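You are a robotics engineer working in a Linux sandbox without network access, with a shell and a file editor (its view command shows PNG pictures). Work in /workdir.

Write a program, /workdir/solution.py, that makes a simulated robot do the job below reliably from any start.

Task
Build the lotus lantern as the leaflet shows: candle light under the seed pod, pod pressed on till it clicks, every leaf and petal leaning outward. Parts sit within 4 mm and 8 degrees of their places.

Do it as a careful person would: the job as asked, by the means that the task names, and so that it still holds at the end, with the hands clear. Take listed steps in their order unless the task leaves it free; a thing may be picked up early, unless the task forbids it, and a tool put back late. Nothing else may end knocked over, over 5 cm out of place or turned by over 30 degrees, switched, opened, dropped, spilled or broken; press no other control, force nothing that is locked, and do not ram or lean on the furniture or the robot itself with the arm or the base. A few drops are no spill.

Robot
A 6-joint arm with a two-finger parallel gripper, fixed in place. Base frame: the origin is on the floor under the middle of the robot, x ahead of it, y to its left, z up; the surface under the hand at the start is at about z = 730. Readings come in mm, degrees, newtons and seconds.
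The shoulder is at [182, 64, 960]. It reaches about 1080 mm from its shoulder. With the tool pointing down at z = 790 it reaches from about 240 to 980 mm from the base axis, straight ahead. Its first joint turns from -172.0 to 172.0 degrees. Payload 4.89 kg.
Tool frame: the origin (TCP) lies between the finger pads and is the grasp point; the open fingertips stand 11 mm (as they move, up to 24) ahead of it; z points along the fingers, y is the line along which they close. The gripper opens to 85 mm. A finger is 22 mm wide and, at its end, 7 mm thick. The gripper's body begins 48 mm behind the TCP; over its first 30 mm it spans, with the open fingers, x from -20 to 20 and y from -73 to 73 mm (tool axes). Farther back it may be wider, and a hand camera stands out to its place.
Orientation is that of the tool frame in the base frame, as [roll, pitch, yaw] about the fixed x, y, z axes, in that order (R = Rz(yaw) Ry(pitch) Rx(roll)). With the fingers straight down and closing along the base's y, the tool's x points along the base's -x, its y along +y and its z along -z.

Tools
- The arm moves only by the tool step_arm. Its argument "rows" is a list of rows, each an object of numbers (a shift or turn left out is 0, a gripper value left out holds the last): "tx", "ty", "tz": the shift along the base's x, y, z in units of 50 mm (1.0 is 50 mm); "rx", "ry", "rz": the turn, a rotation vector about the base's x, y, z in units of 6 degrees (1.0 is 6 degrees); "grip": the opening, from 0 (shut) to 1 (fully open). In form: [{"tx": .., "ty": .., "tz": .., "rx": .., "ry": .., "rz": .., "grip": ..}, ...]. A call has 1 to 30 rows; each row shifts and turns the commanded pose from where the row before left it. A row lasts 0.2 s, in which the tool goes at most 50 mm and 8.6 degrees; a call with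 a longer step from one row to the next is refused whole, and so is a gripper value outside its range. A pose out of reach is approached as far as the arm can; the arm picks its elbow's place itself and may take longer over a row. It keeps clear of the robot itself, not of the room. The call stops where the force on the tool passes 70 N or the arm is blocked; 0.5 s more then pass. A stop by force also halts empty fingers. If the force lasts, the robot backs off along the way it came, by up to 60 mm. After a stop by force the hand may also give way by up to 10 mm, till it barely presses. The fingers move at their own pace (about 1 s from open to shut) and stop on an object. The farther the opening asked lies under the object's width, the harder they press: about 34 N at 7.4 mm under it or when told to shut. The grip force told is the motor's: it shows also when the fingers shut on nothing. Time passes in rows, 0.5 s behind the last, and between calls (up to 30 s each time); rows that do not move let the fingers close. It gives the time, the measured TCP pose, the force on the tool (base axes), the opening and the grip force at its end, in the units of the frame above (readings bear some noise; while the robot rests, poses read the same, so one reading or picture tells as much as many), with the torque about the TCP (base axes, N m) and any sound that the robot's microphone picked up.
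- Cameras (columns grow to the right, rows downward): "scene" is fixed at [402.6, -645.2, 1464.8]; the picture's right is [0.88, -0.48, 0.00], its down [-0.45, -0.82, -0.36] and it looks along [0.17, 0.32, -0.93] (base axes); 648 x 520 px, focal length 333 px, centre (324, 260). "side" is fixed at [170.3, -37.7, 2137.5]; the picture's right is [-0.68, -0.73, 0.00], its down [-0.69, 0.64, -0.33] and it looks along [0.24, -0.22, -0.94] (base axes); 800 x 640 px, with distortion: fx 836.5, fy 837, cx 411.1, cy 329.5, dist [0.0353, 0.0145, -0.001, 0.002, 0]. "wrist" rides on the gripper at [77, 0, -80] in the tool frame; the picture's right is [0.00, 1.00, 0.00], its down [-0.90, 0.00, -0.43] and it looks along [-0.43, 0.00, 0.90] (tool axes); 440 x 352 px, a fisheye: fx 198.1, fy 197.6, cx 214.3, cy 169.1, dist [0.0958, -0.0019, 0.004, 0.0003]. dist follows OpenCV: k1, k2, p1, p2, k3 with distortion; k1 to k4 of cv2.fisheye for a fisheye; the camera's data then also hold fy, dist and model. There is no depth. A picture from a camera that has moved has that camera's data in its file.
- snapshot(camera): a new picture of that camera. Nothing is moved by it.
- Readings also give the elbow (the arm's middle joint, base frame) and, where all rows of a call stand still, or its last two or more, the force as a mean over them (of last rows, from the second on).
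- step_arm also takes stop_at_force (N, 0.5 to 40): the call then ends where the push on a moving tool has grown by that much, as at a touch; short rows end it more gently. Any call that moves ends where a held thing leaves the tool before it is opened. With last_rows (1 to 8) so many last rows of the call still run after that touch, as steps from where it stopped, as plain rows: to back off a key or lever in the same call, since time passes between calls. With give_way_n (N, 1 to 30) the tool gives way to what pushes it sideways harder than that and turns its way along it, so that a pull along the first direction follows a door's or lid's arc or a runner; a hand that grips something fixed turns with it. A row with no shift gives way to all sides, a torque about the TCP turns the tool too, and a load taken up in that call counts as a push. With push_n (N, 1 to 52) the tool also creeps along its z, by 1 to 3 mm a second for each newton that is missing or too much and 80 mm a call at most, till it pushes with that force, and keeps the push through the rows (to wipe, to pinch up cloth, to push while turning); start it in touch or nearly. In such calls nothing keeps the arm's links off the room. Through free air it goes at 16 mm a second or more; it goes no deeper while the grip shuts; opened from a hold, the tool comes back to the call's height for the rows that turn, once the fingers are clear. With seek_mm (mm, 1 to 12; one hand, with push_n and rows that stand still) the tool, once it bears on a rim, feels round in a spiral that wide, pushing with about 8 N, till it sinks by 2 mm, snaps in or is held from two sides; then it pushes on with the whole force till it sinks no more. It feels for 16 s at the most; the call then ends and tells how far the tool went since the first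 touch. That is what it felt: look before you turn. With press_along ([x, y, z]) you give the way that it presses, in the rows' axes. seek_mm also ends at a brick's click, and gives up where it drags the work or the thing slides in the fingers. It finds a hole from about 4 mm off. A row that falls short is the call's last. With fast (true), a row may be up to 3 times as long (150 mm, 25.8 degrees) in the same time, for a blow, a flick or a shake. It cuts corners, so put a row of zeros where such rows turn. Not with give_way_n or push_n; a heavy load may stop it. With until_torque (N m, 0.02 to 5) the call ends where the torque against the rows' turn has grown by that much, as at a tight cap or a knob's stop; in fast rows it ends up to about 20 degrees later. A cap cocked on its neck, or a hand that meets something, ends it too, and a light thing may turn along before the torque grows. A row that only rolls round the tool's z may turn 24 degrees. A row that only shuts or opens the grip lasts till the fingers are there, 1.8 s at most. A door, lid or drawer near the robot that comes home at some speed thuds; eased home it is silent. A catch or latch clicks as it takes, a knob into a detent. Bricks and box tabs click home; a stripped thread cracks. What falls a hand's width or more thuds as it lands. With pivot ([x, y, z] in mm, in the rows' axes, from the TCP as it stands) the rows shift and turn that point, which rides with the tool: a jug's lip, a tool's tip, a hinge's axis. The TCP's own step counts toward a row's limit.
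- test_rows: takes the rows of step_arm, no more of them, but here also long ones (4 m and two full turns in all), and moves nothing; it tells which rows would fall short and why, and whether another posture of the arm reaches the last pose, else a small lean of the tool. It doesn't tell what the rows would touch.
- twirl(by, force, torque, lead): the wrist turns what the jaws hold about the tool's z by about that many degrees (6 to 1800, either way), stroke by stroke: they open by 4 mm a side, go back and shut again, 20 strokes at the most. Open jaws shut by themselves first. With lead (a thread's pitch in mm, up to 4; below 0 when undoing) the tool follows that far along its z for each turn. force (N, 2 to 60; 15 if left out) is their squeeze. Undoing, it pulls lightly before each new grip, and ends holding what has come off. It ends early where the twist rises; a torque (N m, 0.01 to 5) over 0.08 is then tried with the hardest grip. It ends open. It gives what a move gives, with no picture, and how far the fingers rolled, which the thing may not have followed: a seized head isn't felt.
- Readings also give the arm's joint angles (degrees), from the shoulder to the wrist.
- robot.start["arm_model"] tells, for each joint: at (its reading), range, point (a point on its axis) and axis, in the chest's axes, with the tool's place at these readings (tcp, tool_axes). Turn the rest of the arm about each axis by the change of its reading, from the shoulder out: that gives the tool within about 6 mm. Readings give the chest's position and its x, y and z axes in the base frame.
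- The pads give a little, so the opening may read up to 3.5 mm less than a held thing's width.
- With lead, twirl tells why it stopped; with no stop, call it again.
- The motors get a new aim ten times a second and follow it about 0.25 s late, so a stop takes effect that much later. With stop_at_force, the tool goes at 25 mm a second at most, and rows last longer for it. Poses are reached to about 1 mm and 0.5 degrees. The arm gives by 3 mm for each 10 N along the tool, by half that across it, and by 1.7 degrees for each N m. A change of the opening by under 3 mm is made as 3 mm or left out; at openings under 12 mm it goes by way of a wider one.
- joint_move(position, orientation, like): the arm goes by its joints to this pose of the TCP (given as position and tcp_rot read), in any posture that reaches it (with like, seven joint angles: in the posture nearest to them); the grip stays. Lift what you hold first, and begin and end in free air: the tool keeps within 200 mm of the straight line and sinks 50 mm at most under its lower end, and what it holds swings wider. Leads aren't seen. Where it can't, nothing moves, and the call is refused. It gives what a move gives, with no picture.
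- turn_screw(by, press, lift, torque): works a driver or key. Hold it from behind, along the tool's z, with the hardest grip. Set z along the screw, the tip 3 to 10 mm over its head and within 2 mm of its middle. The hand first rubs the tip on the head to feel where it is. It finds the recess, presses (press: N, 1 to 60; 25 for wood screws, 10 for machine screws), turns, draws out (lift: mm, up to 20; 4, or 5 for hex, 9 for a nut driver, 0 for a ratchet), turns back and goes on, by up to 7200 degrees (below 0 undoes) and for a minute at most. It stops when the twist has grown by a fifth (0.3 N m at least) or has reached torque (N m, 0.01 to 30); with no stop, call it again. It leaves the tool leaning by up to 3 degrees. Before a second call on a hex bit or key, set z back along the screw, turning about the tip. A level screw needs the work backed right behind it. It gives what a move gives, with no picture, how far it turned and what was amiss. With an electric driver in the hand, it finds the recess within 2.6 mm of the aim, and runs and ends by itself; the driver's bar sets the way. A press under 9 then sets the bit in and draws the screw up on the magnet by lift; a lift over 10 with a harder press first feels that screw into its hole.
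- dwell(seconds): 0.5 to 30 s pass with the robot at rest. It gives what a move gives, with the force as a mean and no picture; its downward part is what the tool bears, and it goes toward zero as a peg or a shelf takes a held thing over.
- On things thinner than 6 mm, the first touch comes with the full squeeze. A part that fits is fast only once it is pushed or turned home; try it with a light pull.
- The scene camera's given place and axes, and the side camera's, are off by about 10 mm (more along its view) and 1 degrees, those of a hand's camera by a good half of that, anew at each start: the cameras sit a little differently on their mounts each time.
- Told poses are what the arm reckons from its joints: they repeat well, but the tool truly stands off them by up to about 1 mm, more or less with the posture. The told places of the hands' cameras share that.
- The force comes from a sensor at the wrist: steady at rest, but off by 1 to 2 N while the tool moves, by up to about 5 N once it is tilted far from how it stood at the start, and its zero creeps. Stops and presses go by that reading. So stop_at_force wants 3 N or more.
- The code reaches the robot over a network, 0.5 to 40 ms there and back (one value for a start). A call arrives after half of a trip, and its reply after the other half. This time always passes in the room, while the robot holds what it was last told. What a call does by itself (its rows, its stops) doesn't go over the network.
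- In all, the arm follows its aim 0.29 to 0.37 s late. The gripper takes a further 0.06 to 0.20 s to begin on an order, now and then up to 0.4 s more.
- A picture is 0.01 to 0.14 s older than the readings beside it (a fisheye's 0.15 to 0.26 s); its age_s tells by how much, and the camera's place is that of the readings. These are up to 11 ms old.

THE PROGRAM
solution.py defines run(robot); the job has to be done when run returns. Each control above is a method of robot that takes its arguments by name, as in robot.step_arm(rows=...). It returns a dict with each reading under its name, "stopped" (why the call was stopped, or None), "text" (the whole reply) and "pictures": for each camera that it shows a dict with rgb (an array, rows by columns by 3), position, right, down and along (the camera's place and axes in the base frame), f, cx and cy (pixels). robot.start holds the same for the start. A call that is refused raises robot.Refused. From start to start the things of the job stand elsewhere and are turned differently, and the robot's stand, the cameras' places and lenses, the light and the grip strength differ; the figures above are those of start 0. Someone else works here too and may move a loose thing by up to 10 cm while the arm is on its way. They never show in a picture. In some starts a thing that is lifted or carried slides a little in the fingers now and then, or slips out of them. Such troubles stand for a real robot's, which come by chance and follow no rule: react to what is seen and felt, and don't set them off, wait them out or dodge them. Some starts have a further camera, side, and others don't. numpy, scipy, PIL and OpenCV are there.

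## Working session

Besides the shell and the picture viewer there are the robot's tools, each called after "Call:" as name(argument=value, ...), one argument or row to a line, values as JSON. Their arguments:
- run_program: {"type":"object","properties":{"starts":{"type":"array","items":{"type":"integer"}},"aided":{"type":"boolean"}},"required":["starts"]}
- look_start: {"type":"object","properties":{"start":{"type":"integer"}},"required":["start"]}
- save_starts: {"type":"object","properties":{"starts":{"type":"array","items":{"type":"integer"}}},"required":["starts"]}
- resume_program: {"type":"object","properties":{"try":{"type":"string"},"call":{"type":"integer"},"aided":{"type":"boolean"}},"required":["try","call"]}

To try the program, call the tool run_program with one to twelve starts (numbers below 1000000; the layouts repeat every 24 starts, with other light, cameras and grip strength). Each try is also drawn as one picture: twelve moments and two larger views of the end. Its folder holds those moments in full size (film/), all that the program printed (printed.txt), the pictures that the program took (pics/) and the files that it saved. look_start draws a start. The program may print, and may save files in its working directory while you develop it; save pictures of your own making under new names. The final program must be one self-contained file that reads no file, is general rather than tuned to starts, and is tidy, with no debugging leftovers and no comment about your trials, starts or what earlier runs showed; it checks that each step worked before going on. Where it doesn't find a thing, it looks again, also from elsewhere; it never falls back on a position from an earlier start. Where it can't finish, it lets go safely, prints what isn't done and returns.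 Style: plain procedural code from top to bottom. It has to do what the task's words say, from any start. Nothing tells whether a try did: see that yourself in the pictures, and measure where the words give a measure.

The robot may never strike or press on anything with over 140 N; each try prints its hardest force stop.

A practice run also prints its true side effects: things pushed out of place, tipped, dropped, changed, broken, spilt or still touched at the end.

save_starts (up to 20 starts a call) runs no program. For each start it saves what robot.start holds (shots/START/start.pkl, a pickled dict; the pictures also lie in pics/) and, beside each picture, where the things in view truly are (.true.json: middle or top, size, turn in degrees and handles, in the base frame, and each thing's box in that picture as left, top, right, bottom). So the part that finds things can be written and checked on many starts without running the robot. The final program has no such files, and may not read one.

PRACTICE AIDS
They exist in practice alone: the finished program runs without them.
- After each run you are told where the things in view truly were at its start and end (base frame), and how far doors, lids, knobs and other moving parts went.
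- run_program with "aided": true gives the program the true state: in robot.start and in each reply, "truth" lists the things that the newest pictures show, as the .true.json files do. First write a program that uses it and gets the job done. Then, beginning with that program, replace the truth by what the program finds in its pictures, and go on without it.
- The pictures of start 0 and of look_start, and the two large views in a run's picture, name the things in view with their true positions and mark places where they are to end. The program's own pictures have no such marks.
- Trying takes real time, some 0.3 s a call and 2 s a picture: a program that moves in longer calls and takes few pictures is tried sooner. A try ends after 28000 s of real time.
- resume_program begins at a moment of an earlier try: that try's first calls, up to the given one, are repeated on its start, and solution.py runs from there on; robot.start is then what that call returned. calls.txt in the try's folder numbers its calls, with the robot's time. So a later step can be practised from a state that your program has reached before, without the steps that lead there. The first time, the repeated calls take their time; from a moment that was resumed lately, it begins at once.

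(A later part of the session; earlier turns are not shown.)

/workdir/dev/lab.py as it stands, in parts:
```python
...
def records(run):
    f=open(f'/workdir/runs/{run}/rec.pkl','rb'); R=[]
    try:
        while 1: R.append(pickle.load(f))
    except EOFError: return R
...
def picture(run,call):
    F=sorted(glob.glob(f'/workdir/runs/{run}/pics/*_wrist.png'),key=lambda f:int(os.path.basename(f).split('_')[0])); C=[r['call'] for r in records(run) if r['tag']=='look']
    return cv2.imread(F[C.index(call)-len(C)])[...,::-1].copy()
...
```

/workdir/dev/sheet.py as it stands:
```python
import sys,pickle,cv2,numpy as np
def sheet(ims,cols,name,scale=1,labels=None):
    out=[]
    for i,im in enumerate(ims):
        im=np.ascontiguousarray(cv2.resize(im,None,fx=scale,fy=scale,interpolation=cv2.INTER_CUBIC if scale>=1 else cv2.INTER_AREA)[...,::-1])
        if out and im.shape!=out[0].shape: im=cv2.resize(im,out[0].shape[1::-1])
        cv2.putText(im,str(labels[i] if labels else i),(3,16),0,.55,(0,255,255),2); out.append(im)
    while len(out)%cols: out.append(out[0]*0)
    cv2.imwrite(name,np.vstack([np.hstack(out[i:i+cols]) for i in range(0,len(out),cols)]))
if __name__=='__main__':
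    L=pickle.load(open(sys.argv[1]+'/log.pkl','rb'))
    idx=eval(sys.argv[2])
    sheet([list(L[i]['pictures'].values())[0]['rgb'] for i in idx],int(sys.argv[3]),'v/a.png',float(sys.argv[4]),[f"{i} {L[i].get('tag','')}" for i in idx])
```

View /tmp/o.png

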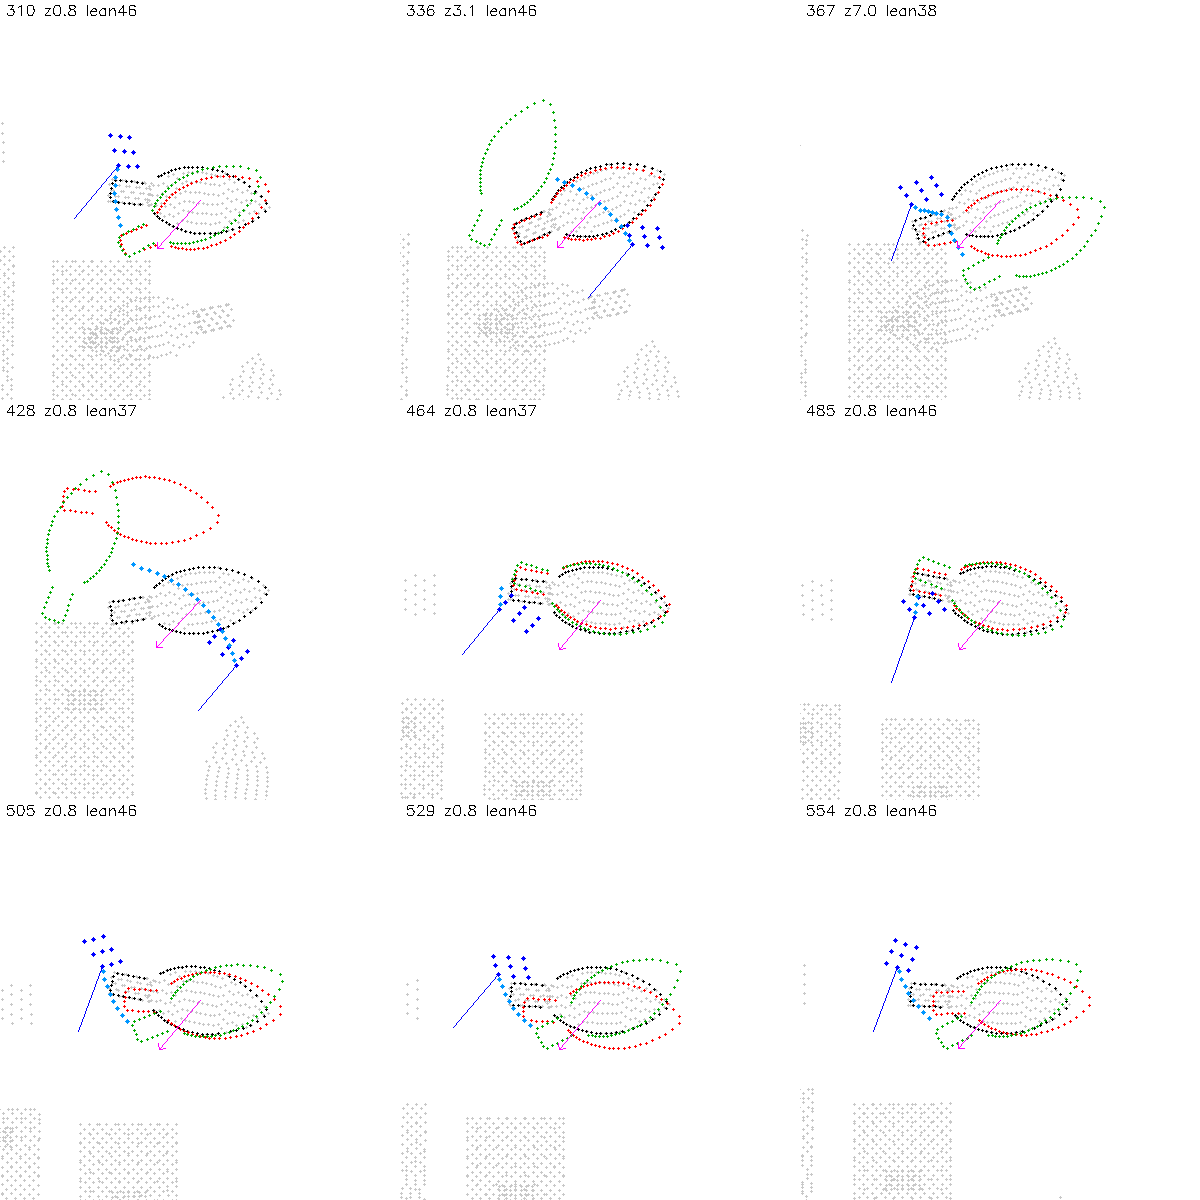

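```bash
cd /workdir; awk '$2>=1330 && $2<=2200' runs/019_start322/out.txt | grep -v " base q" | cut -c1-230 | head -80
```

```text
 910 1333   press True 14.1:0 13.2:-0 12.1:-0 10.8:0 9.1:0 6.9:-0 4.0:0 1.8:-0 0.2:-0 -1.1:-0 -1.5:2 -1.6:5 -2.2:6 -2.2:4 -2.0:3 -2.0:3 -1.9:3 -1.9:5 aside [0. 0.] True@2.4
 912 1336   FIT True pink (6, 58.2)
 922 1349  CHECK True ca0 q0.00 s0.0 d0.0 a0 | po0 q0.77 s0.5 d0.5 a0 | gr2 q0.94 s0.4 d1.2 a3 | gr1 q0.67 s0.3 d1.1 a3 | gr3 q0.75 s0.3 d1.0 a3 | gr0 q0.77 s0.3 d1.0 a3 | pi3 q0.87 s0.9 d0.8 a3 | pi7 q0.94 s0.9 d1.1 a3 | pi5 q0.8
 928 1358  TASK white(-297,-143,z6 r573 t71) fit c3.5 w41 o56 lean35 t36T m1.72 cpu87
 930 1362   approach True q0.84 s1.0 [-0.1  0.1 -0. ]
 936 1370    load q0.83/k0.63 [-0.3  0.2  0.1] [ 0.3  0.6 -0.8]
 936 1370   take True w 40.8
 938 1374    load q0.72/k0.62 [-0.  0.  0.] [0. 0. 0.]
 940 1376    load q0.73/k0.67 [-0.  0.  0.] [0. 0. 0.]
 957 1397   press True 14.9:1 13.0:1 11.9:1 10.8:1 9.4:1 7.2:1 4.3:1 2.4:1 -0.2:1 -0.8:1 -0.8:4 -0.9:7 -0.9:4 -0.9:4 -0.9:2 -0.9:4 aside [0. 0.] True@1.7
 959 1401   FIT True white (2, 55.8)
 965 1409  TASK white(-328,-255,z5 r654 t72) fit c3.7 w41 o56 lean36 t36T m1.80 cpu88
 968 1417   approach True q0.92 s1.0 [0.2 0.1 0. ]
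 974 1425    load q0.84/k0.46 [-0.8  0.3  0.1] [-0.8  0.6 -0.7]
 974 1425   take True w 40.8
 976 1430    load q0.90/k0.64 [ 0.8  0.4 -0.1] [ 0.9 -0.5  1.7]
 978 1432    load q0.85/k0.66 [-0.  0.  0.] [0. 0. 0.]
 998 1456   press True 14.7:0 13.7:0 12.3:-0 11.1:1 9.2:1 7.2:1 3.7:1 2.9:0 1.9:0 0.5:0 -1.4:0 -2.2:1 -2.2:3 -2.3:7 -2.3:5 -2.3:3 -2.3:3 -2.0:1 -2.3:3 aside [0. 0.] True@2.4
1000 1460   FIT True white (4, 55.8)
1006 1472  TASK white(-216,-230,z6 r691 t72) carry c2.3 w14 o29 lean3 t76 m1.79 cpu90
1008 1476   approach True q0.75 s0.8 [-0.7  0.2 -0. ]
1014 1484    load q0.53/k0.44 [-1.2  0.6 -0.4] [ 0.4  1.9 -0. ]
1014 1484   take True w 13.9
1014 1484   PUT (0.0, 28.9) white(-279,-295,z6 r713 t72)
1016 1487    load q0.54/k0.40 [ 0. -0.  0.] [0. 0. 0.]
1026 1500  TASK white(-279,-296,z6 r713 t71) fit c3.2 w41 o56 lean27 t44T m1.81 cpu91
1029 1508   approach True q0.88 s1.0 [0.2 0.3 0. ]
1035 1516    load q0.89/k0.52 [-0.2 -0.1  0.2] [-0.6  0.5  0.4]
1035 1516   take True w 40.8
1036 1521   !! stopped in row 17: the held thing left the tool; the commanded pose is now the measured one [] [-0.5, 0.5, -1.1] 26.5
1037 1522   FIT False white (0, 55.8)
1043 1531   parts 20 new ['white(45,-216,z17 r861 t98) 1.02'] gone [] doubted 0
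1053 1543   CHECK True ca0 q0.00 s0.0 d0.0 a0 | po0 q0.78 s0.5 d0.4 a0 | gr2 q0.92 s0.4 d1.0 a3 | gr1 q0.92 s0.3 d1.1 a3 | gr3 q0.72 s0.3 d0.9 a3 | gr0 q0.81 s0.3 d0.9 a3 | pi3 q0.85 s0.7 d0.5 a3 | pi7 q0.95 s0.8 d1.2 a3 | pi5 q0.
1053 1543  TASK white(45,-216,z17 r861 t98) push [19.  9.] n5 lean2 m1.02 cpu96
1055 1549   approach False q0.27 s0.3 [-0.1 -0.2 -0. ]
1061 1557   parts 19 new [] gone ['white(45,-216,z17 r861 t98)'] doubted 0
1061 1557  SURVEY ['white(-219,-53,z6 r555 t72)', 'white(-230,175,z6 r417 t71)', 'white(-272,40,z6 r452 t71)']
1101 1610  TASK white(-219,-54,z7 r555 t71) fit c4.1 w41 o56 lean19 t52T m1.68 cpu103
1103 1614   approach True q0.73 s1.0 [ 0.1  0.3 -0. ]
1109 1622    load q0.80/k0.61 [ 0.  -0.1  0.4] [-0.3  0.8  0. ]
1109 1622   take True w 40.8
1111 1627    load q0.82/k0.60 [-0.9  1.   0.2] [ 0.7  0.9 -0.2]
1113 1629    load q0.79/k0.70 [ 0.  0. -0.] [0. 0. 0.]
1130 1649   press True 14.7:-0 12.9:1 12.3:1 10.1:-1 9.1:-0 7.1:0 3.8:0 2.7:-0 1.7:-0 -0.2:-0 -0.8:1 -0.9:5 -0.9:3 -0.8:0 -0.9:-1 -0.9:2 aside [0.3 0. ] True@1.7
1132 1653   FIT True white (3, 44.3)
1138 1665  TASK white(-272,40,z6 r452 t71) fit c5.4 w41 o56 lean59 t11 m1.67 cpu105
1140 1670   approach True q0.88 s1.0 [-0.3  0.   0. ]
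1146 1678    load q0.83/k0.84 [ 0.   0.1 -0.2] [-0.2 -0.2 -0.5]
1146 1678   take True w 40.8
1147 1680   !! stopped in row 4: the held thing left the tool; the commanded pose is now the measured one [] [-0.2, 0.3, -0.3] 25.8
1148 1682   FIT False white (5, 44.3)
1154 1691   parts 19 new ['white(-277,2,z5 r473 t71) 1.75'] gone [] doubted 1
1164 1704   CHECK True ca0 q0.00 s0.0 d0.0 a0 | po0 q0.79 s0.5 d0.4 a0 | gr2 q0.70 s0.3 d1.1 a3 | gr1 q0.86 s0.3 d1.0 a3 | gr3 q0.63 s0.2 d1.1 a3 | gr0 q0.84 s0.3 d1.0 a3 | pi3 q0.86 s0.7 d0.4 a3 | pi7 q0.96 s0.8 d1.0 a3 | pi5 q0.
1170 1716  TASK white(-277,3,z6 r473 t71) fit c6.6 w41 o56 lean59 t11 m1.73 cpu114
1172 1722   approach True q0.84 s1.0 [0.1 0.1 0. ]
1178 1730    load q0.82/k0.77 [0.7 0.4 0. ] [ 0.2 -0.6 -0.3]
1178 1730   take True w 40.8
1180 1736    load q0.70/k0.25 [3.3 0.2 3. ] [ 0.2 -0.9  0.3]
1182 1738    load q0.79/k0.76 [-0. -0. -0.] [0. 0. 0.]
1200 1760   press True 14.7:-0 13.3:-0 12.6:0 10.6:0 9.7:1 6.5:1 4.5:0 1.0:-0 -0.0:-0 -1.0:0 -2.0:0 -2.0:3 -2.1:7 -2.1:4 -2.1:3 -2.1:2 -2.1:5 aside [0. 0.] True@1.7
1202 1764   FIT True white (0, 55.8)
1208 1773  TASK white(-231,175,z6 r417 t72) fit c3.5 w41 o56 lean36 t36T m1.72 cpu117
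1210 1780   approach True q0.95 s1.0 [ 0.1  0.  -0. ]
1216 1788    load q0.81/k0.54 [-0.8 -0.2  0.2] [-0.4  0.9  0.6]
1216 1788   take True w 40.8
1218 1795    load q0.75/k0.55 [ 0. -0.  0.] [0. 0. 0.]
1220 1797    load q0.73/k0.38 [ 0. -0.  0.] [0. 0. 0.]
1239 1820   press True 14.6:1 13.6:0 12.4:1 11.7:2 9.5:-0 6.9:1 4.4:1 2.2:1 0.5:1 -0.5:0 -1.6:0 -1.7:5 -1.7:7 -1.8:3 -1.6:3 -1.6:3 -1.5:1 -1.6:4 aside [0. 0.] True@2.4
1241 1823   FIT True white (1, 44.3)
1241 1823  SURVEY []
1275 1866  SEARCH LANTERN
1275 1866  OPEN white(0,-50,z94 r727 t3)
1275 1866  TASK white(0,-50,z94 r727 t3) carry c2.7 w41 o47 lean7 t-3 m0.00 cpu127
1277 1878   approach True q0.88 s1.0 [ 0.3  0.2 -0. ]
1283 1886    load q0.91/k0.82 [-1.2 -0.   0.2] [ 0.1  1.1 -0.1]
1283 1886   take True w 40.8
1283 1886   PUT (0.0, 55.8) white(-215,-87,z33 r581 t41)
1285 1890    load q0.78/k0.75 [0. 0. 0.] [0. 0. 0.]
1295 1905   parts 19 new ['white(-218,-89,z5 r580 t71) 1.77'] gone ['white(-215,-87,z35 r581 t42)'] doubted 0
1305 1914   CHECK True wh4 q0.88 s1.0 d0.5 a3 | ca0 q0.00 s0.0 d0.0 a0 | po0 q0.71 s0.5 d0.1 a0 | gr2 q0.82 s0.3 d1.0 a3 | gr1 q0.66 s0.2 d0.7 a3 | gr3 q0.93 s0.4 d1.0 a3 | gr0 q0.62 s0.3 d1.0 a3 | pi3 q0.85 s0.7 d0.5 a4 | pi7 q0.
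```

View /workdir/runs/019_start322/film.png

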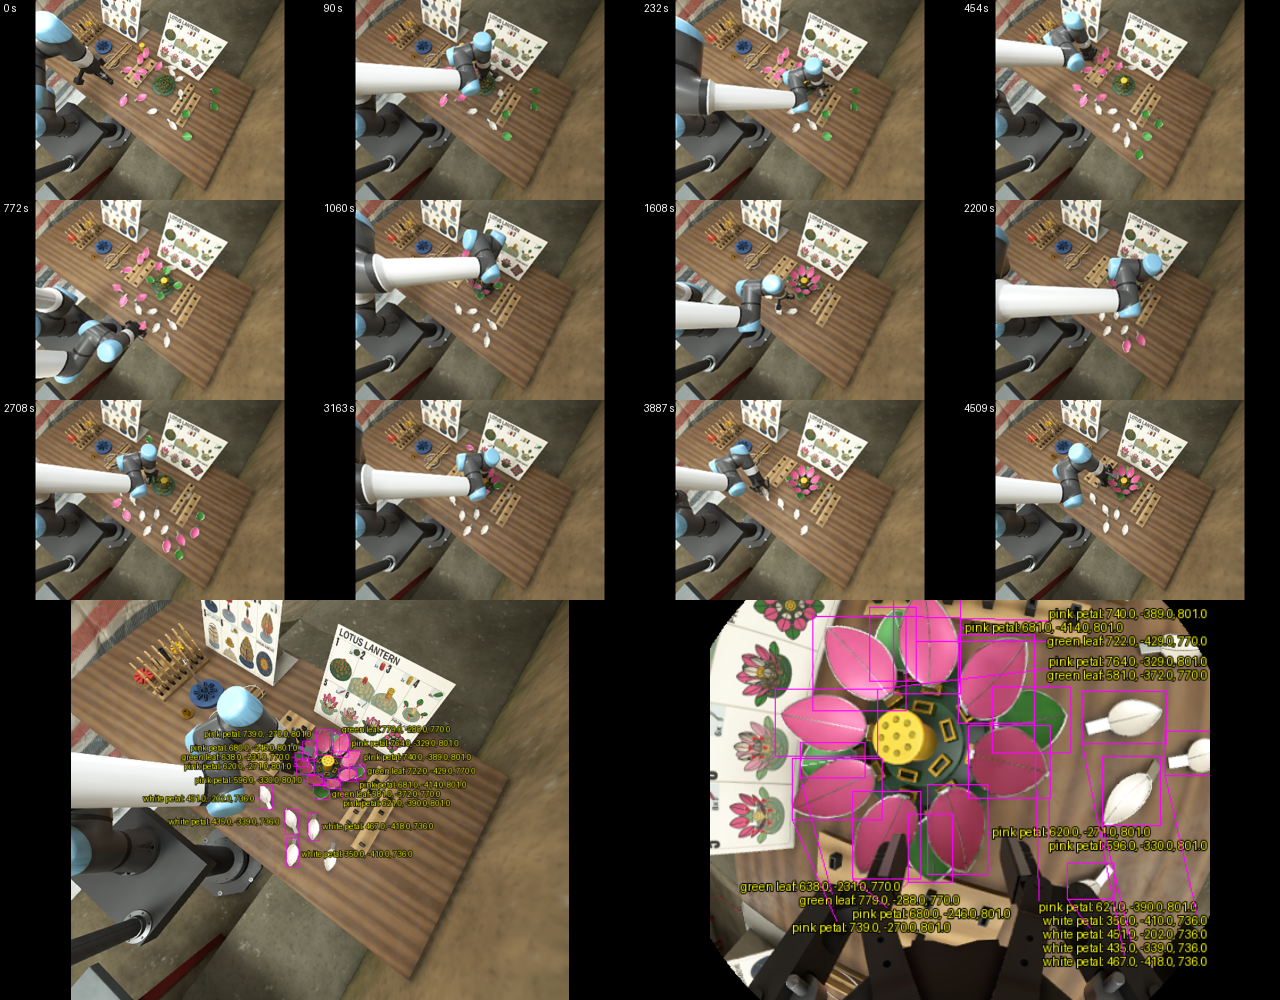

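```bash
cd /workdir/dev; ls ../runs/019_start322/film; cat > t67.py <<'EOF'
from lab import *
run=sys.argv[1]; a,b=map(int,sys.argv[2:4]); C=[r['call'] for r in records(run) if r['tag']=='look' and a<=r['call']<=b]; print(C)
ims=[picture(run,c) for c in C]
for c,i in zip(C,ims): cv2.putText(i,str(c),(5,20),0,.6,(255,255,0),2)
while len(ims)%3: ims.append(0*ims[0])
cv2.imwrite('/tmp/o.png',np.vstack([np.hstack(ims[i:i+3]) for i in range(0,len(ims),3)])[...,::-1])
EOF
python3 t67.py 019_start322 1036 1061; sed -n '1036,1042p' ../runs/019_start322/calls.txt | cut -c1-300
```

```text
00_0s.png
01_90s.png
02_232s.png
03_454s.png
04_772s.png
05_1060s.png
06_1608s.png
07_2200s.png
08_2708s.png
09_3163s.png
10_3887s.png
11_4509s.png
[1039, 1041, 1043, 1045, 1047, 1049, 1051, 1053, 1055, 1057, 1059, 1061]
1036 1520.6 s step_arm
1037 1522.3 s step_arm
1038 1524.3 s step_arm
1039 1524.3 s snapshot
1040 1527.8 s step_arm
1041 1527.8 s snapshot
1042 1531.1 s step_arm
```

View /tmp/o.png

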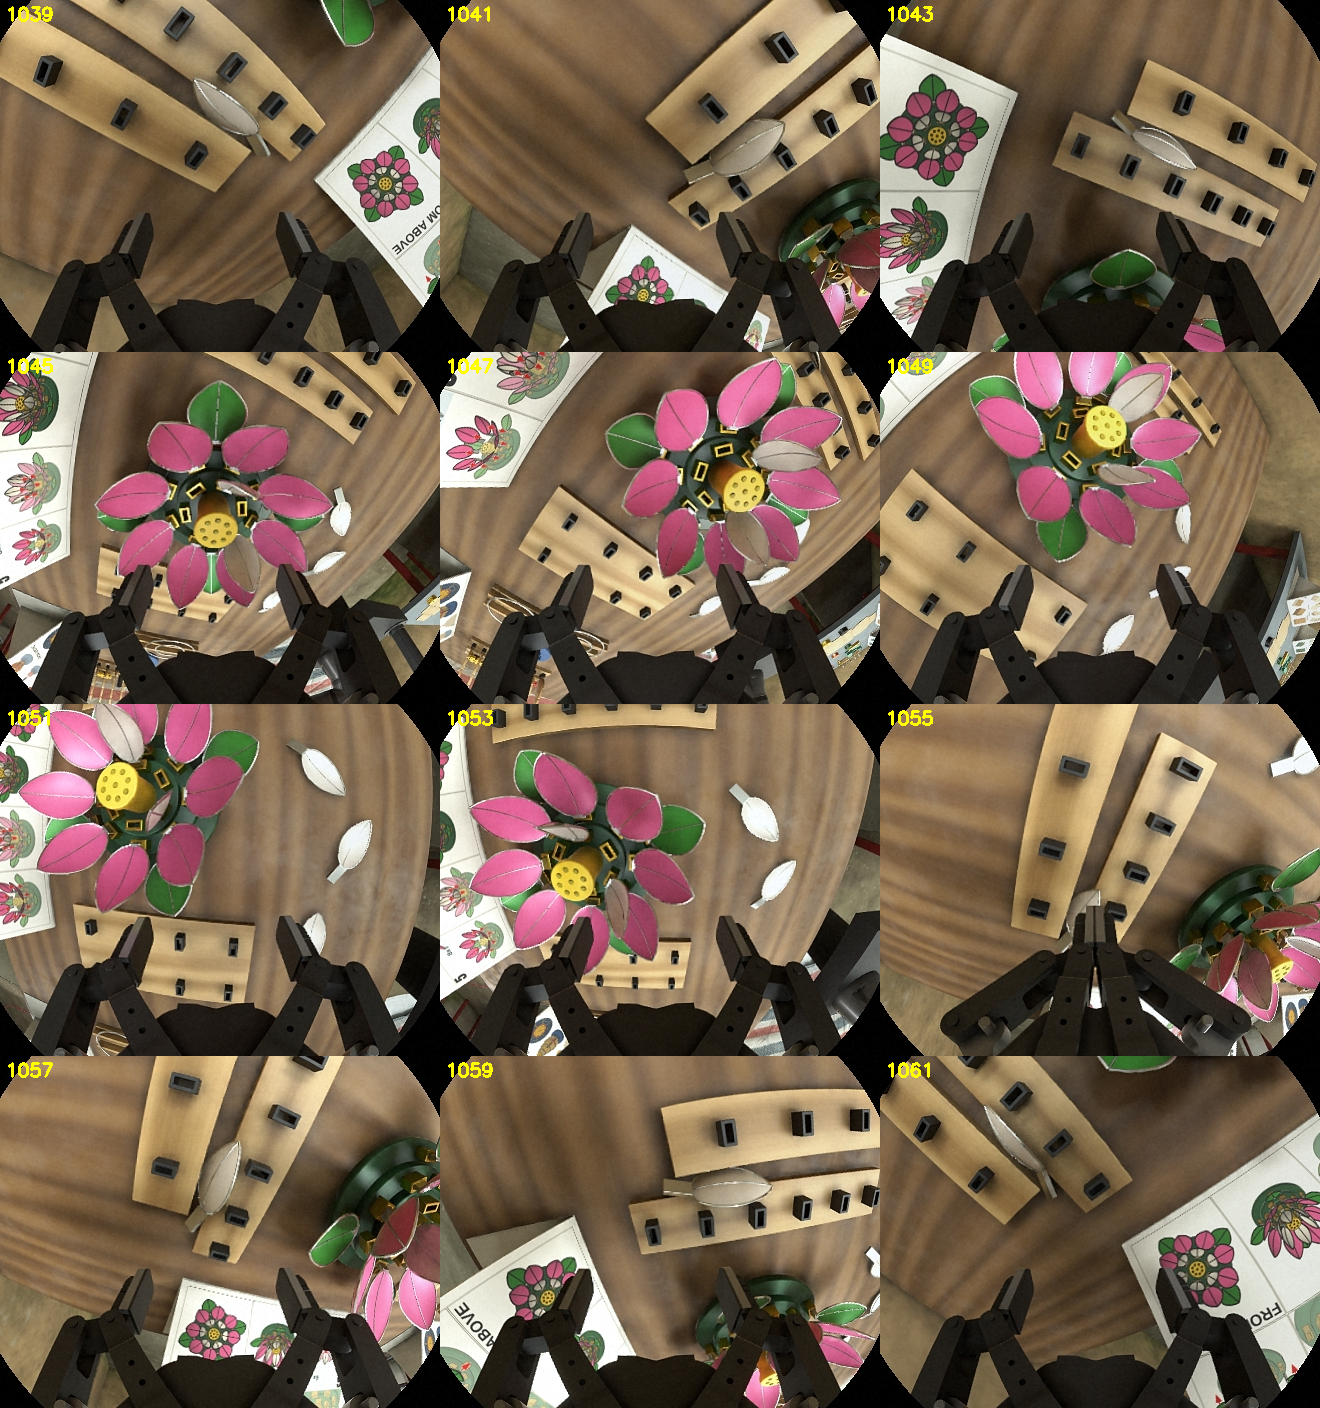

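```bash
cd /workdir; awk '$2>=1380 && $2<=2500' runs/019_start321/out.txt | grep -v " base q\|approach True\|^.\{10\}    load" | cut -c1-200 | head -80
```

```text
 928 1388    load q0.79/k0.61 [-0.6  0.   0.1] [-0.4  0.6 -0.2]
 928 1388   take True w 40.7
 930 1392    load q0.70/k0.54 [0. 0. 0.] [0. 0. 0.]
 932 1395    load q0.55/k0.52 [0. 0. 0.] [0. 0. 0.]
 949 1415   press True 14.6:-0 13.5:-0 11.6:-0 10.4:-0 9.5:-0 6.3:0 4.2:-0 2.0:-0 -0.1:0 -1.0:0 -1.7:1 -1.8:5 -1.7:3 -1.7:0 -1.9:1 -2.0:3 aside [0. 0.] True@1.7
 951 1419   FIT True white (2, 55.7)
 957 1428  TASK white(-335,-200,z6 r600 t71) fit c3.4 w41 o56 lean35 t36T m1.75 cpu82
 965 1439    load q0.84/k0.56 [ 1.8  1.7 -0.1] [ 1.9 -0.5  2.2]
 965 1439   take True w 40.7
 967 1444    load q0.75/k0.49 [-0.6 -1.3 -0.2] [-1.1 -0.7  0.5]
 969 1446    load q0.79/k0.68 [-0.  0.  0.] [0. 0. 0.]
 989 1471   press True 14.4:-0 13.3:0 12.8:1 11.3:2 9.7:-0 7.0:-0 3.9:0 2.9:0 2.0:0 0.5:1 -0.5:1 -1.9:1 -2.0:4 -2.0:6 -2.0:5 -2.0:3 -2.0:3 -1.7:4 -1.8:5 aside [ 0.  -0.1] True@2.4
 991 1475   FIT True white (4, 55.7)
 997 1482  TASK white(-212,-216,z7 r680 t72) fit c2.6 w41 o56 lean28 t44T m1.82 cpu83
1005 1493    load q0.89/k0.87 [0.2 0.1 0. ] [ 0.2  0.  -0. ]
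1005 1493   take True w 40.7
1006 1496   !! stopped in row 7: the held thing left the tool; the commanded pose is now the measured one ['heard: thud'] [-1.2, 0.5, 2.4] 26.2
1007 1497   FIT False white (0, 55.7)
1013 1505   parts 20 new ['white(-118,-224,z11 r746 t104) 1.38'] gone [] doubted 0
1023 1518   CHECK True ca0 q0.00 s0.0 d0.0 a0 | po0 q0.72 s0.5 d0.5 a0 | gr2 q0.77 s0.3 d1.2 a3 | gr1 q0.93 s0.3 d0.8 a3 | gr3 q0.60 s0.2 d1.0 a3 | gr0 q0.72 s0.3 d0.9 a3 | pi3 q0.80 s0.7 d0.4 a3 | pi
1029 1528  TASK white(-352,-384,z6 r760 t72) fit c4.4 w41 o56 lean52 t20 m1.79 cpu86
1038 1544    load q0.93/k0.91 [ 0.9  0.1 -0.4] [-0.1 -1.   0.4]
1038 1544   take True w 40.7
1040 1550    load q0.78/k0.45 [-9.1  1.4  9.2] [ 1.2 13.2  0. ]
1042 1552    load q0.70/k0.56 [-0. -0. -0.] [0. 0. 0.]
1067 1583   press False 15.3:0 13.4:0 12.2:0 11.2:0 10.2:-0 8.1:0 6.0:-0 2.8:-0 1.8:-0 0.9:0 0.4:2 -1.4:1 -2.7:2 -3.3:4 -3.7:5 -4.6:7 -4.6:4 -4.7:4 -4.5:2 -4.7:1 -4.7:0 -4.4:0 -3.6:-0 -4.7:2 aside [0.
1070 1586    load q0.72/k0.59 [-0. -0. -0.] [0. 0. 0.]
1083 1602   press False 14.9:0 14.1:0 12.0:0 10.7:0 9.9:0 6.6:0 5.0:2 4.8:6 4.8:8 4.7:10 4.5:14 4.6:7 aside [0. 0.] 
1086 1605    load q0.77/k0.64 [-0. -0. -0.] [0. 0. 0.]
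1111 1635   press False 15.5:-0 13.2:0 12.3:0 11.1:0 10.2:-0 8.2:0 6.2:1 3.8:2 2.4:2 1.7:2 0.5:3 -1.3:1 -3.2:1 -3.4:2 -4.0:4 -4.4:6 -4.5:4 -4.7:3 -4.8:3 -4.6:1 -4.7:0 -4.5:0 -3.8:-1 -4.9:1 aside [ 1.2
1114 1639    load q0.76/k0.61 [-0. -0. -0.] [0. 0. 0.]
1140 1670   press False 14.8:-0 13.6:-0 12.3:0 11.3:0 9.4:0 7.3:0 4.0:1 3.3:0 2.3:0 1.2:0 -0.9:-0 -2.3:0 -3.1:0 -4.3:0 -4.8:3 -4.9:4 -5.2:6 -5.3:4 -5.6:4 -6.1:1 -6.2:1 -6.6:0 -5.6:-0 -5.6:-0 -6.6:3 as
1143 1674    load q0.74/k0.65 [-0. -0. -0.] [0. 0. 0.]
1163 1698   press False 15.2:0 14.0:0 11.9:0 10.6:1 9.6:1 6.4:0 4.6:1 4.5:6 4.4:8 4.3:10 -1.0:10 -0.5:1 0.8:0 0.8:0 1.7:-0 1.7:0 2.5:0 2.4:0 0.6:1 aside [0. 0.] False@4.5
1165 1702   PUT (0.0, 55.7) white(-263,-215,z6 r650 t72)
1167 1707    load q0.82/k0.55 [15.  -0.7 -2.8] [ -0.4 -15.6   0.6]
1171 1713   FIT False white (5, 44.2)
1177 1722   parts 20 new ['white(-264,-215,z6 r650 t71) 1.76'] gone ['white(-264,-215,z23 r649 t56)'] doubted 0
1187 1736   CHECK True ca0 q0.00 s0.0 d0.0 a0 | po0 q0.73 s0.5 d0.6 a1 | gr2 q0.67 s0.3 d0.7 a3 | gr1 q0.92 s0.3 d1.1 a3 | gr3 q0.76 s0.3 d1.1 a3 | gr0 q0.87 s0.3 d1.0 a3 | pi3 q0.86 s0.7 d0.7 a3 | pi
1187 1736  TASK white(-264,-215,z6 r650 t71) fit c3.5 w41 o56 lean43 t27 m1.76 cpu89
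1195 1750    load q0.92/k0.91 [ 0.6 -0.1 -0.2] [-0.1 -0.7  0. ]
1195 1750   take True w 40.7
1197 1755    load q0.82/k0.77 [ 0. -0.  0.] [0. 0. 0.]
1199 1758    load q0.67/k0.64 [ 0. -0.  0.] [0. 0. 0.]
1215 1777   press True 14.5:0 13.4:-0 11.8:1 10.6:0 9.5:0 6.3:0 4.3:0 1.2:0 -0.1:1 -1.2:0 -1.5:2 -1.5:5 -1.5:5 -1.5:3 -1.5:3 aside [0. 0.] True@1.0
1217 1781   FIT True white (0, 55.7)
1223 1790  parts 20 new ['white(160,-135,z9 r908 t69) 1.13'] gone ['white(160,-135,z9 r908 t71)'] doubted 1
1223 1790  TASK white(160,-135,z9 r908 t69) push [-17.  17.] n5 lean15 m1.13 cpu105
1239 1825   pushed at 0.0 load 0.7 went 24 of 24
1245 1834   parts 20 new ['white(152,-120,z10 r894 t68) 1.39', 'white(167,-107,z6 r900 t72) 1.29'] gone ['white(170,-113,z7 r906 t72)', 'white(160,-135,z9 r908 t69)'] doubted 1
1245 1834  TASK white(152,-120,z10 r894 t68) carry c6.4 w41 o56 lean24 t44 m1.39 cpu114
1253 1854    load q0.86/k0.52 [ 0.1  0.2 -0.1] [ 0.8 -0.1 -0.9]
1253 1854   take True w 40.7
1253 1854   PUT (0.0, 55.7) white(-215,-104,z6 r592 t72)
1254 1856   !! stopped in row 5: the held thing left the tool; the commanded pose is now the measured one [] [0.1, -0.3, 1.1] 26.2
1262 1869   rack green rack moved 0.0 q0.12
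1262 1869   parts 20 new ['white(52,-120,z7 r809 t108) 1.35'] gone [] doubted 0
1268 1903  TASK white(52,-120,z6 r809 t108) push [-13. -15.] n5 lean2 m1.20 cpu163
1276 1941   pushed at 6.1 load 1.7 went 0 of 20
1282 1949  TASK white(52,-120,z7 r809 t107) push [-13. -15.] n5 lean2 m1.16 cpu190
1298 1998   pushed at 0.0 load 0.6 went 20 of 20
1304 2004   rack white rack moved 6.7 q0.74
1304 2004   parts 20 new ['white(41,-127,z7 r804 t108) 1.22'] gone ['white(52,-120,z7 r809 t107)'] doubted 0
1304 2004  TASK white(41,-127,z7 r804 t108) push [13. 19.] n5 lean27 m1.22 cpu205
1321 2046   pushed at 0.0 load 0.2 went 23 of 23
1327 2056  OPEN white(0,-50,z94 r727 t3)
1333 2075  OPEN white(0,-50,z94 r727 t3)
1333 2075  TASK white(0,-50,z94 r727 t3) carry c3.1 w41 o56 lean40 t44T m0.00 cpu236
1341 2106    load q0.85/k0.79 [-0.5 -0.1 -0.3] [-0.3 -0.5  0.1]
1341 2106   take True w 40.7
1341 2106   PUT (0.0, 55.7) white(-215,-80,z6 r575 t72)
1343 2110    load q0.95/k0.91 [-0. -0.  0.] [0. 0. 0.]
1363 2140   CHECK True wh4 q0.74 s1.0 d1.4 a3 | ca0 q0.00 s0.0 d0.0 a0 | po0 q0.70 s0.5 d0.6 a0 | gr2 q0.65 s0.2 d1.0 a3 | gr1 q0.81 s0.3 d0.8 a3 | gr3 q0.80 s0.3 d1.5 a3 | gr0 q0.71 s0.3 d1.0 a3 | pi
1363 2140  OPEN white(43,25,z94 r730 t3)
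1369 2169  OPEN white(43,25,z94 r730 t3)
1369 2169  TASK white(43,25,z94 r730 t3) carry c2.9 w41 o56 lean32 t36 m0.00 cpu283
1377 2203    load q0.92/k0.72 [-0.5 -0.4 -0.7] [-0.3  0.3  0.1]
1377 2203   take True w 40.7
1377 2203   PUT (0.0, 55.7) white(-215,80,z6 r475 t72)
1379 2207    load q0.85/k0.82 [0. 0. 0.] [0. 0. 0.]
```

```bash
cd /workdir; awk '$2>=1560' runs/019_start314/out.txt | cut -c1-190 | head -70; grep "TASK\|take F\|!!\|pushed\|parts" runs/019_start315/out.txt | awk '$2>=280 && $2<1520' | cut -c1-170
```

```text
1051 1565  TASK white(-377,-81,z6 r589 t71) fit c5.1 w41 o56 lean51 t20 m1.59 cpu122
1053 1568   approach True q0.81 s1.0 [-0.2 -0.1  0. ]
1059 1576    load q0.82/k0.82 [-0.1 -0.2 -0.2] [-0.1 -0.   0.5]
1059 1576   take True w 40.8
1061 1580    load q0.81/k0.79 [0. 0. 0.] [0. 0. 0.]
1061 1580    base q0.83 n80 [-0.1 -0.3  0.1]
1063 1582    load q0.84/k0.87 [0. 0. 0.] [0. 0. 0.]
1063 1582    base q0.88 n76 [ 0.4 -0.  -0. ]
1080 1604   press True 14.4:0 13.3:0 12.4:1 10.7:1 9.5:1 6.3:1 4.4:1 1.1:0 0.1:1 -0.8:1 -1.3:3 -1.3:5 -1.3:4 -1.3:4 -1.3:4 -1.3:3 aside [0. 0.] True@1.7
1082 1608   FIT True white (3, 44.3)
1088 1616  TASK white(-336,40,z6 r512 t71) fit c5.0 w41 o56 lean51 t20 m1.62 cpu123
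1090 1620   approach True q0.83 s1.0 [-0.2  0.2  0. ]
1096 1628    load q0.82/k0.33 [ 0.4  0.5 -0.5] [-0.1 -0.7  1.2]
1096 1628   take True w 40.8
1098 1635    load q0.68/k0.42 [ 3.1 -0.2  0.7] [-0.1 -2.4 -0.1]
1098 1635    base q0.71 n41 [-0.4  0.5  0.1]
1100 1637    load q0.70/k0.62 [-0.  0.  0.] [0. 0. 0.]
1100 1637    base q0.72 n30 [-0.3 -0.2  0.1]
1119 1661   press True 14.6:-0 13.5:-0 12.6:-0 10.7:-0 9.3:1 7.2:0 4.1:-0 2.0:-0 0.1:-0 -0.9:-0 -1.8:-0 -2.3:2 -2.3:4 -2.5:7 -2.4:4 -2.4:4 -2.4:1 -2.5:4 aside [0.1 0. ] True@1.7
1121 1665   FIT True white (0, 44.3)
1127 1673  TASK white(-173,-367,z6 r938 t72) carry c4.8 w42 o57 lean19 t91T m1.79 cpu125
1129 1679   approach True q0.94 s1.0 [ 0.5  0.  -0. ]
1134 1687   !! stopped in row 5: the held thing left the tool; the commanded pose is now the measured one [] [0.5, 1.0, -0.3] 28.0
1136 1691   take False w 41.9
1142 1697   parts 20 new ['white(-167,-342,z8 r921 t82) 1.75'] gone ['white(-173,-367,z6 r938 t72)'] doubted 0
1142 1697  TASK white(-167,-342,z8 r921 t82) carry c2.6 w41 o56 lean17 t100 m1.75 cpu126
1145 1706   approach True q0.89 s1.0 [-0.2  0.2  0. ]
1151 1714    load q0.77/k0.62 [ 0.3 -0.1 -0.2] [-0.5 -0.3  0. ]
1151 1714   take True w 40.8
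1151 1714   PUT (0.0, 55.8) white(-311,-216,z6 r738 t72)
1153 1718    load q0.87/k0.83 [ 0. -0.  0.] [0. 0. 0.]
1163 1732  TASK white(-311,-216,z6 r738 t71) fit c3.7 w41 o56 lean35 t36T m1.58 cpu127
1165 1735   approach True q0.93 s1.0 [ 0.1 -0.2  0. ]
1171 1743    load q0.70/k0.60 [-0.2 -0.   0.1] [0.7 0.5 1. ]
1171 1743   take True w 40.8
1173 1749    load q0.75/k0.62 [ 0. -0.  0.] [0. 0. 0.]
1173 1749    base q0.28 n18 [ 0.1 -0.1  0.1]
1179 1756    base q0.72 n155 [ 0.4  0.  -0.1]
1179 1756   BASE AGAIN True
1181 1758    load q0.69/k0.62 [ 0. -0.  0.] [0. 0. 0.]
1181 1758    base q0.26 n19 [-0.2  0.3  0. ]
1187 1765    base q0.66 n154 [-0.2 -0.1  0.1]
1187 1765   BASE AGAIN True
1189 1767    load q0.72/k0.63 [ 0. -0.  0.] [0. 0. 0.]
1189 1767    base q0.29 n17 [-0.   0.2  0. ]
1195 1774    base q0.69 n155 [ 0.3  0.3 -0. ]
1195 1774   BASE AGAIN True
1197 1778    load q0.88/k0.16 [-39.    0.1  33. ] [ 0.5 53.1  0.9]
1197 1778    base q0.15 n8 [ 0.1 -0.1  0. ]
1198 1780   !!  ['out of reach, approached as far as the arm can: row 4 (row 4: joint 3 at its end (1 is at the should'] [0.5, -6.2, 2.5] 40.8
1199 1780   !!  ['out of reach, approached as far as the arm can: row 1 (row 1: joint 3 at its end (1 is at the should'] [0.8, -6.0, 2.1] 40.8
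1200 1782   !!  ['out of reach, approached as far as the arm can: row 1 (row 1: joint 3 at its end (1 is at the should'] [0.1, -5.4, 1.8] 40.8
1201 1782   !!  ['out of reach, approached as far as the arm can: row 1 (row 1: joint 3 at its end (1 is at the should'] [0.4, -6.0, 1.9] 40.8
1202 1783   !!  ['out of reach, approached as far as the arm can: row 1 (row 1: joint 3 at its end (1 is at the should'] [-0.6, -6.1, 4.1] 40.8
1203 1784   !!  ['out of reach, approached as far as the arm can: row 1 (row 1: joint 3 at its end (1 is at the should'] [2.2, -8.2, 5.8] 40.8
1204 1785   press False 31.6:-0 30.8:-1 30.2:-1 30.3:2 30.1:3 30.1:3 aside [0. 0.] 
1206 1788   !!  ['out of reach, approached as far as the arm can: row 4 (row 4: joint 3 at its end (1 is at the should'] [0.1, -5.2, 0.5] 40.8
1206 1788   PUT (0.0, 55.8) white(-263,-151,z6 r709 t72)
1208 1794    load q0.79/k0.33 [-21.1   0.6  10.3] [ 1.  23.8  0.7]
1212 1800   FIT False white (1, 44.3)
1218 1806   parts 20 new ['white(-260,-149,z6 r709 t72) 1.62'] gone ['white(-263,-152,z16 r709 t95)'] doubted 0
1228 1817    base q0.68 n215 [-0.  -0.1  0. ]
1228 1817   CHECK True ca0 q0.00 s0.0 d0.0 a0 | po0 q0.76 s0.5 d0.3 a0 | gr1 q0.72 s0.3 d0.8 a3 | gr3 q0.61 s0.3 d1.1 a3 | gr2 q0.74 s0.3 d0.9 a3 | gr0 q0.71 s0.3 d1.0 a3 | pi3 q0.80 s0.8 d0
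1228 1817  TASK white(-260,-149,z6 r709 t72) fit c4.4 w41 o56 lean52 t20 m1.62 cpu130
1231 1827   approach True q0.86 s1.0 [-0.  -0.3  0. ]
1237 1835    load q0.83/k0.79 [ 1.2  0.1 -0.8] [ 0.2 -1.5  0.5]
1237 1835   take True w 40.8
1240 1844    load q0.74/k0.60 [ 0. -0.  0.] [0. 0. 0.]
1240 1844    base q0.71 n27 [-0.3  0.2 -0.1]
1242 1846    load q0.67/k0.40 [ 0. -0.  0.] [0. 0. 0.]
 190  286   !! stopped in row 1: the held thing left the tool; the commanded pose is now the measured one [] [-2.9, -0.5, -0.7] 26.5
 192  290   take False w 26.5
 216  319  TASK green(48,-275,z53 r901 t3) carry c0.8 w56 o71 lean16 t20 m1.71 cpu42
 254  380  TASK green(-90,-274,z53 r811 t4) carry c0.8 w56 o71 lean15 t20 m1.76 cpu52
 280  424  TASK green(234,-279,z13 r1040 t41) carry c6.7 w57 o67 lean47 t7 m1.65 cpu54
 287  436   take False w 42.5
 299  453  TASK pink(-81,254,z63 r503 t3) carry c1.8 w55 o70 lean16 t20 m1.39 cpu60
 325  506  TASK pink(-79,192,z20 r524 t57) push [59. -2.] n13 lean2 m1.71 cpu84
 340  538   pushed at 0.0 load -0.2 went 16 of 59
 346  546   parts 20 new ['pink(-70,191,z20 r532 t57) 1.61'] gone ['pink(-79,192,z20 r524 t57)'] doubted 0
 346  546  TASK pink(-70,191,z20 r532 t57) push [ 84. -15.] n19 lean2 m1.61 cpu92
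 369  587   pushed at 0.0 load -1.2 went 54 of 86
 375  592   parts 20 new ['pink(-71,173,z18 r539 t50) 1.65'] gone ['pink(-70,191,z20 r532 t57)'] doubted 0
 375  592  TASK pink(-71,173,z18 r539 t50) push [  6. -58.] n13 lean2 m1.65 cpu98
 391  620   pushed at 0.0 load 0.3 went 23 of 59
 397  627   parts 20 new ['pink(-70,163,z19 r543 t47) 1.61'] gone ['pink(-71,173,z18 r539 t50)'] doubted 1
 397  627  TASK pink(-70,163,z19 r543 t47) carry c4.6 w14 o20 lean36 t84 m1.61 cpu99
 422  678  TASK white(102,-357,z6 r998 t71) carry c5.6 w42 o57 lean28 t99T m1.75 cpu104
 448  738  TASK green(234,-283,z13 r1042 t43) push [-62.   8.] n13 lean53 m1.84 cpu125
 473  781   pushed at 0.0 load -0.4 went 63 of 63
 479  788   parts 20 new ['green(216,-275,z13 r1023 t43) 1.70'] gone ['green(234,-283,z13 r1042 t43)'] doubted 0
 479  788  TASK green(216,-275,z13 r1023 t43) carry c7.5 w57 o72 lean40 t14 m1.70 cpu126
 485  803   !! stopped in row 1: the held thing left the tool; the commanded pose is now the measured one [] [-1.9, -0.8, -0.6] 42.5
 487  807   take False w 42.5
 493  815   parts 20 new ['green(220,-273,z13 r1025 t42) 1.60'] gone ['green(216,-275,z13 r1023 t43)'] doubted 0
 493  815  TASK green(220,-273,z13 r1025 t42) carry c5.9 w57 o63 lean31 t21T m1.60 cpu126
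 500  828   take False w 42.9
 507  843  TASK green(221,-273,z13 r1026 t43) push [-62.   6.] n13 lean46 m1.78 cpu130
 523  872   pushed at 0.0 load -0.3 went 18 of 62
 529  879   parts 20 new ['green(212,-275,z12 r1020 t44) 1.58'] gone ['green(221,-273,z13 r1026 t43)'] doubted 0
 529  879  TASK green(212,-275,z12 r1020 t44) push [-58.  20.] n13 lean46 m1.58 cpu137
 543  905   pushed at 0.0 load 0.1 went 13 of 61
 549  912   parts 20 new ['green(202,-271,z13 r1010 t43) 1.64'] gone ['green(212,-275,z12 r1020 t44)'] doubted 1
 549  912  TASK green(202,-271,z13 r1010 t43) carry c7.5 w57 o63 lean32 t21T m1.64 cpu138
 556  925   take False w 42.5
 563  939  TASK green(205,-271,z13 r1012 t43) push [-49.  39.] n13 lean46 m1.66 cpu147
 587  981   pushed at 0.0 load -0.1 went 63 of 63
 593  990   parts 20 new ['green(190,-227,z13 r973 t43) 1.73'] gone ['green(205,-271,z13 r1012 t43)'] doubted 0
 599 1001  TASK green(-34,-389,z14 r937 t42) carry c0.8 w56 o71 lean9 t52 m1.63 cpu151
 619 1034  TASK green(-351,71,z14 r378 t42) fit c2.2 w56 o71 lean30 t11 m1.72 cpu152
 658 1092  TASK green(-336,-352,z13 r769 t43) fit c1.1 w56 o71 lean31 t11 m1.76 cpu153
 698 1151  TASK green(-160,-389,z14 r872 t42) fit c1.1 w56 o71 lean30 t11 m1.67 cpu154
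 736 1227  TASK green(190,-228,z14 r973 t44) carry c6.5 w57 o72 lean51 t-1 m1.62 cpu180
 743 1241   take False w 42.5
 749 1249  TASK green(192,-223,z13 r972 t43) push [-16.  33.] n8 lean27 m1.66 cpu204
 763 1295   pushed at 0.0 load 0.4 went 13 of 37
 769 1302   parts 20 new ['green(189,-215,z13 r965 t43) 1.46'] gone ['green(192,-223,z13 r972 t43)'] doubted 0
 769 1302  TASK green(189,-215,z13 r965 t43) carry c6.6 w57 o72 lean32 t14T m1.46 cpu206
 776 1318   take False w 42.9
 782 1325   parts 20 new ['green(195,-214,z13 r969 t42) 1.60'] gone ['green(189,-215,z13 r965 t43)'] doubted 0
 782 1325  TASK green(195,-214,z13 r969 t42) carry c11.4 w57 o72 lean31 t21 m1.60 cpu247
 790 1373   take False w 42.9
 796 1379  TASK green(198,-212,z13 r970 t43) carry c16.7 w57 o67 lean55 t0 m1.67 cpu279
 816 1442  TASK green(-160,-392,z14 r874 t43) fit c1.1 w56 o71 lean31 t11 m1.68 cpu279
 866 1514  TASK pink(-352,-167,z8 r589 t58) fit c1.8 w55 o70 lean22 t36T m1.78 cpu281
```

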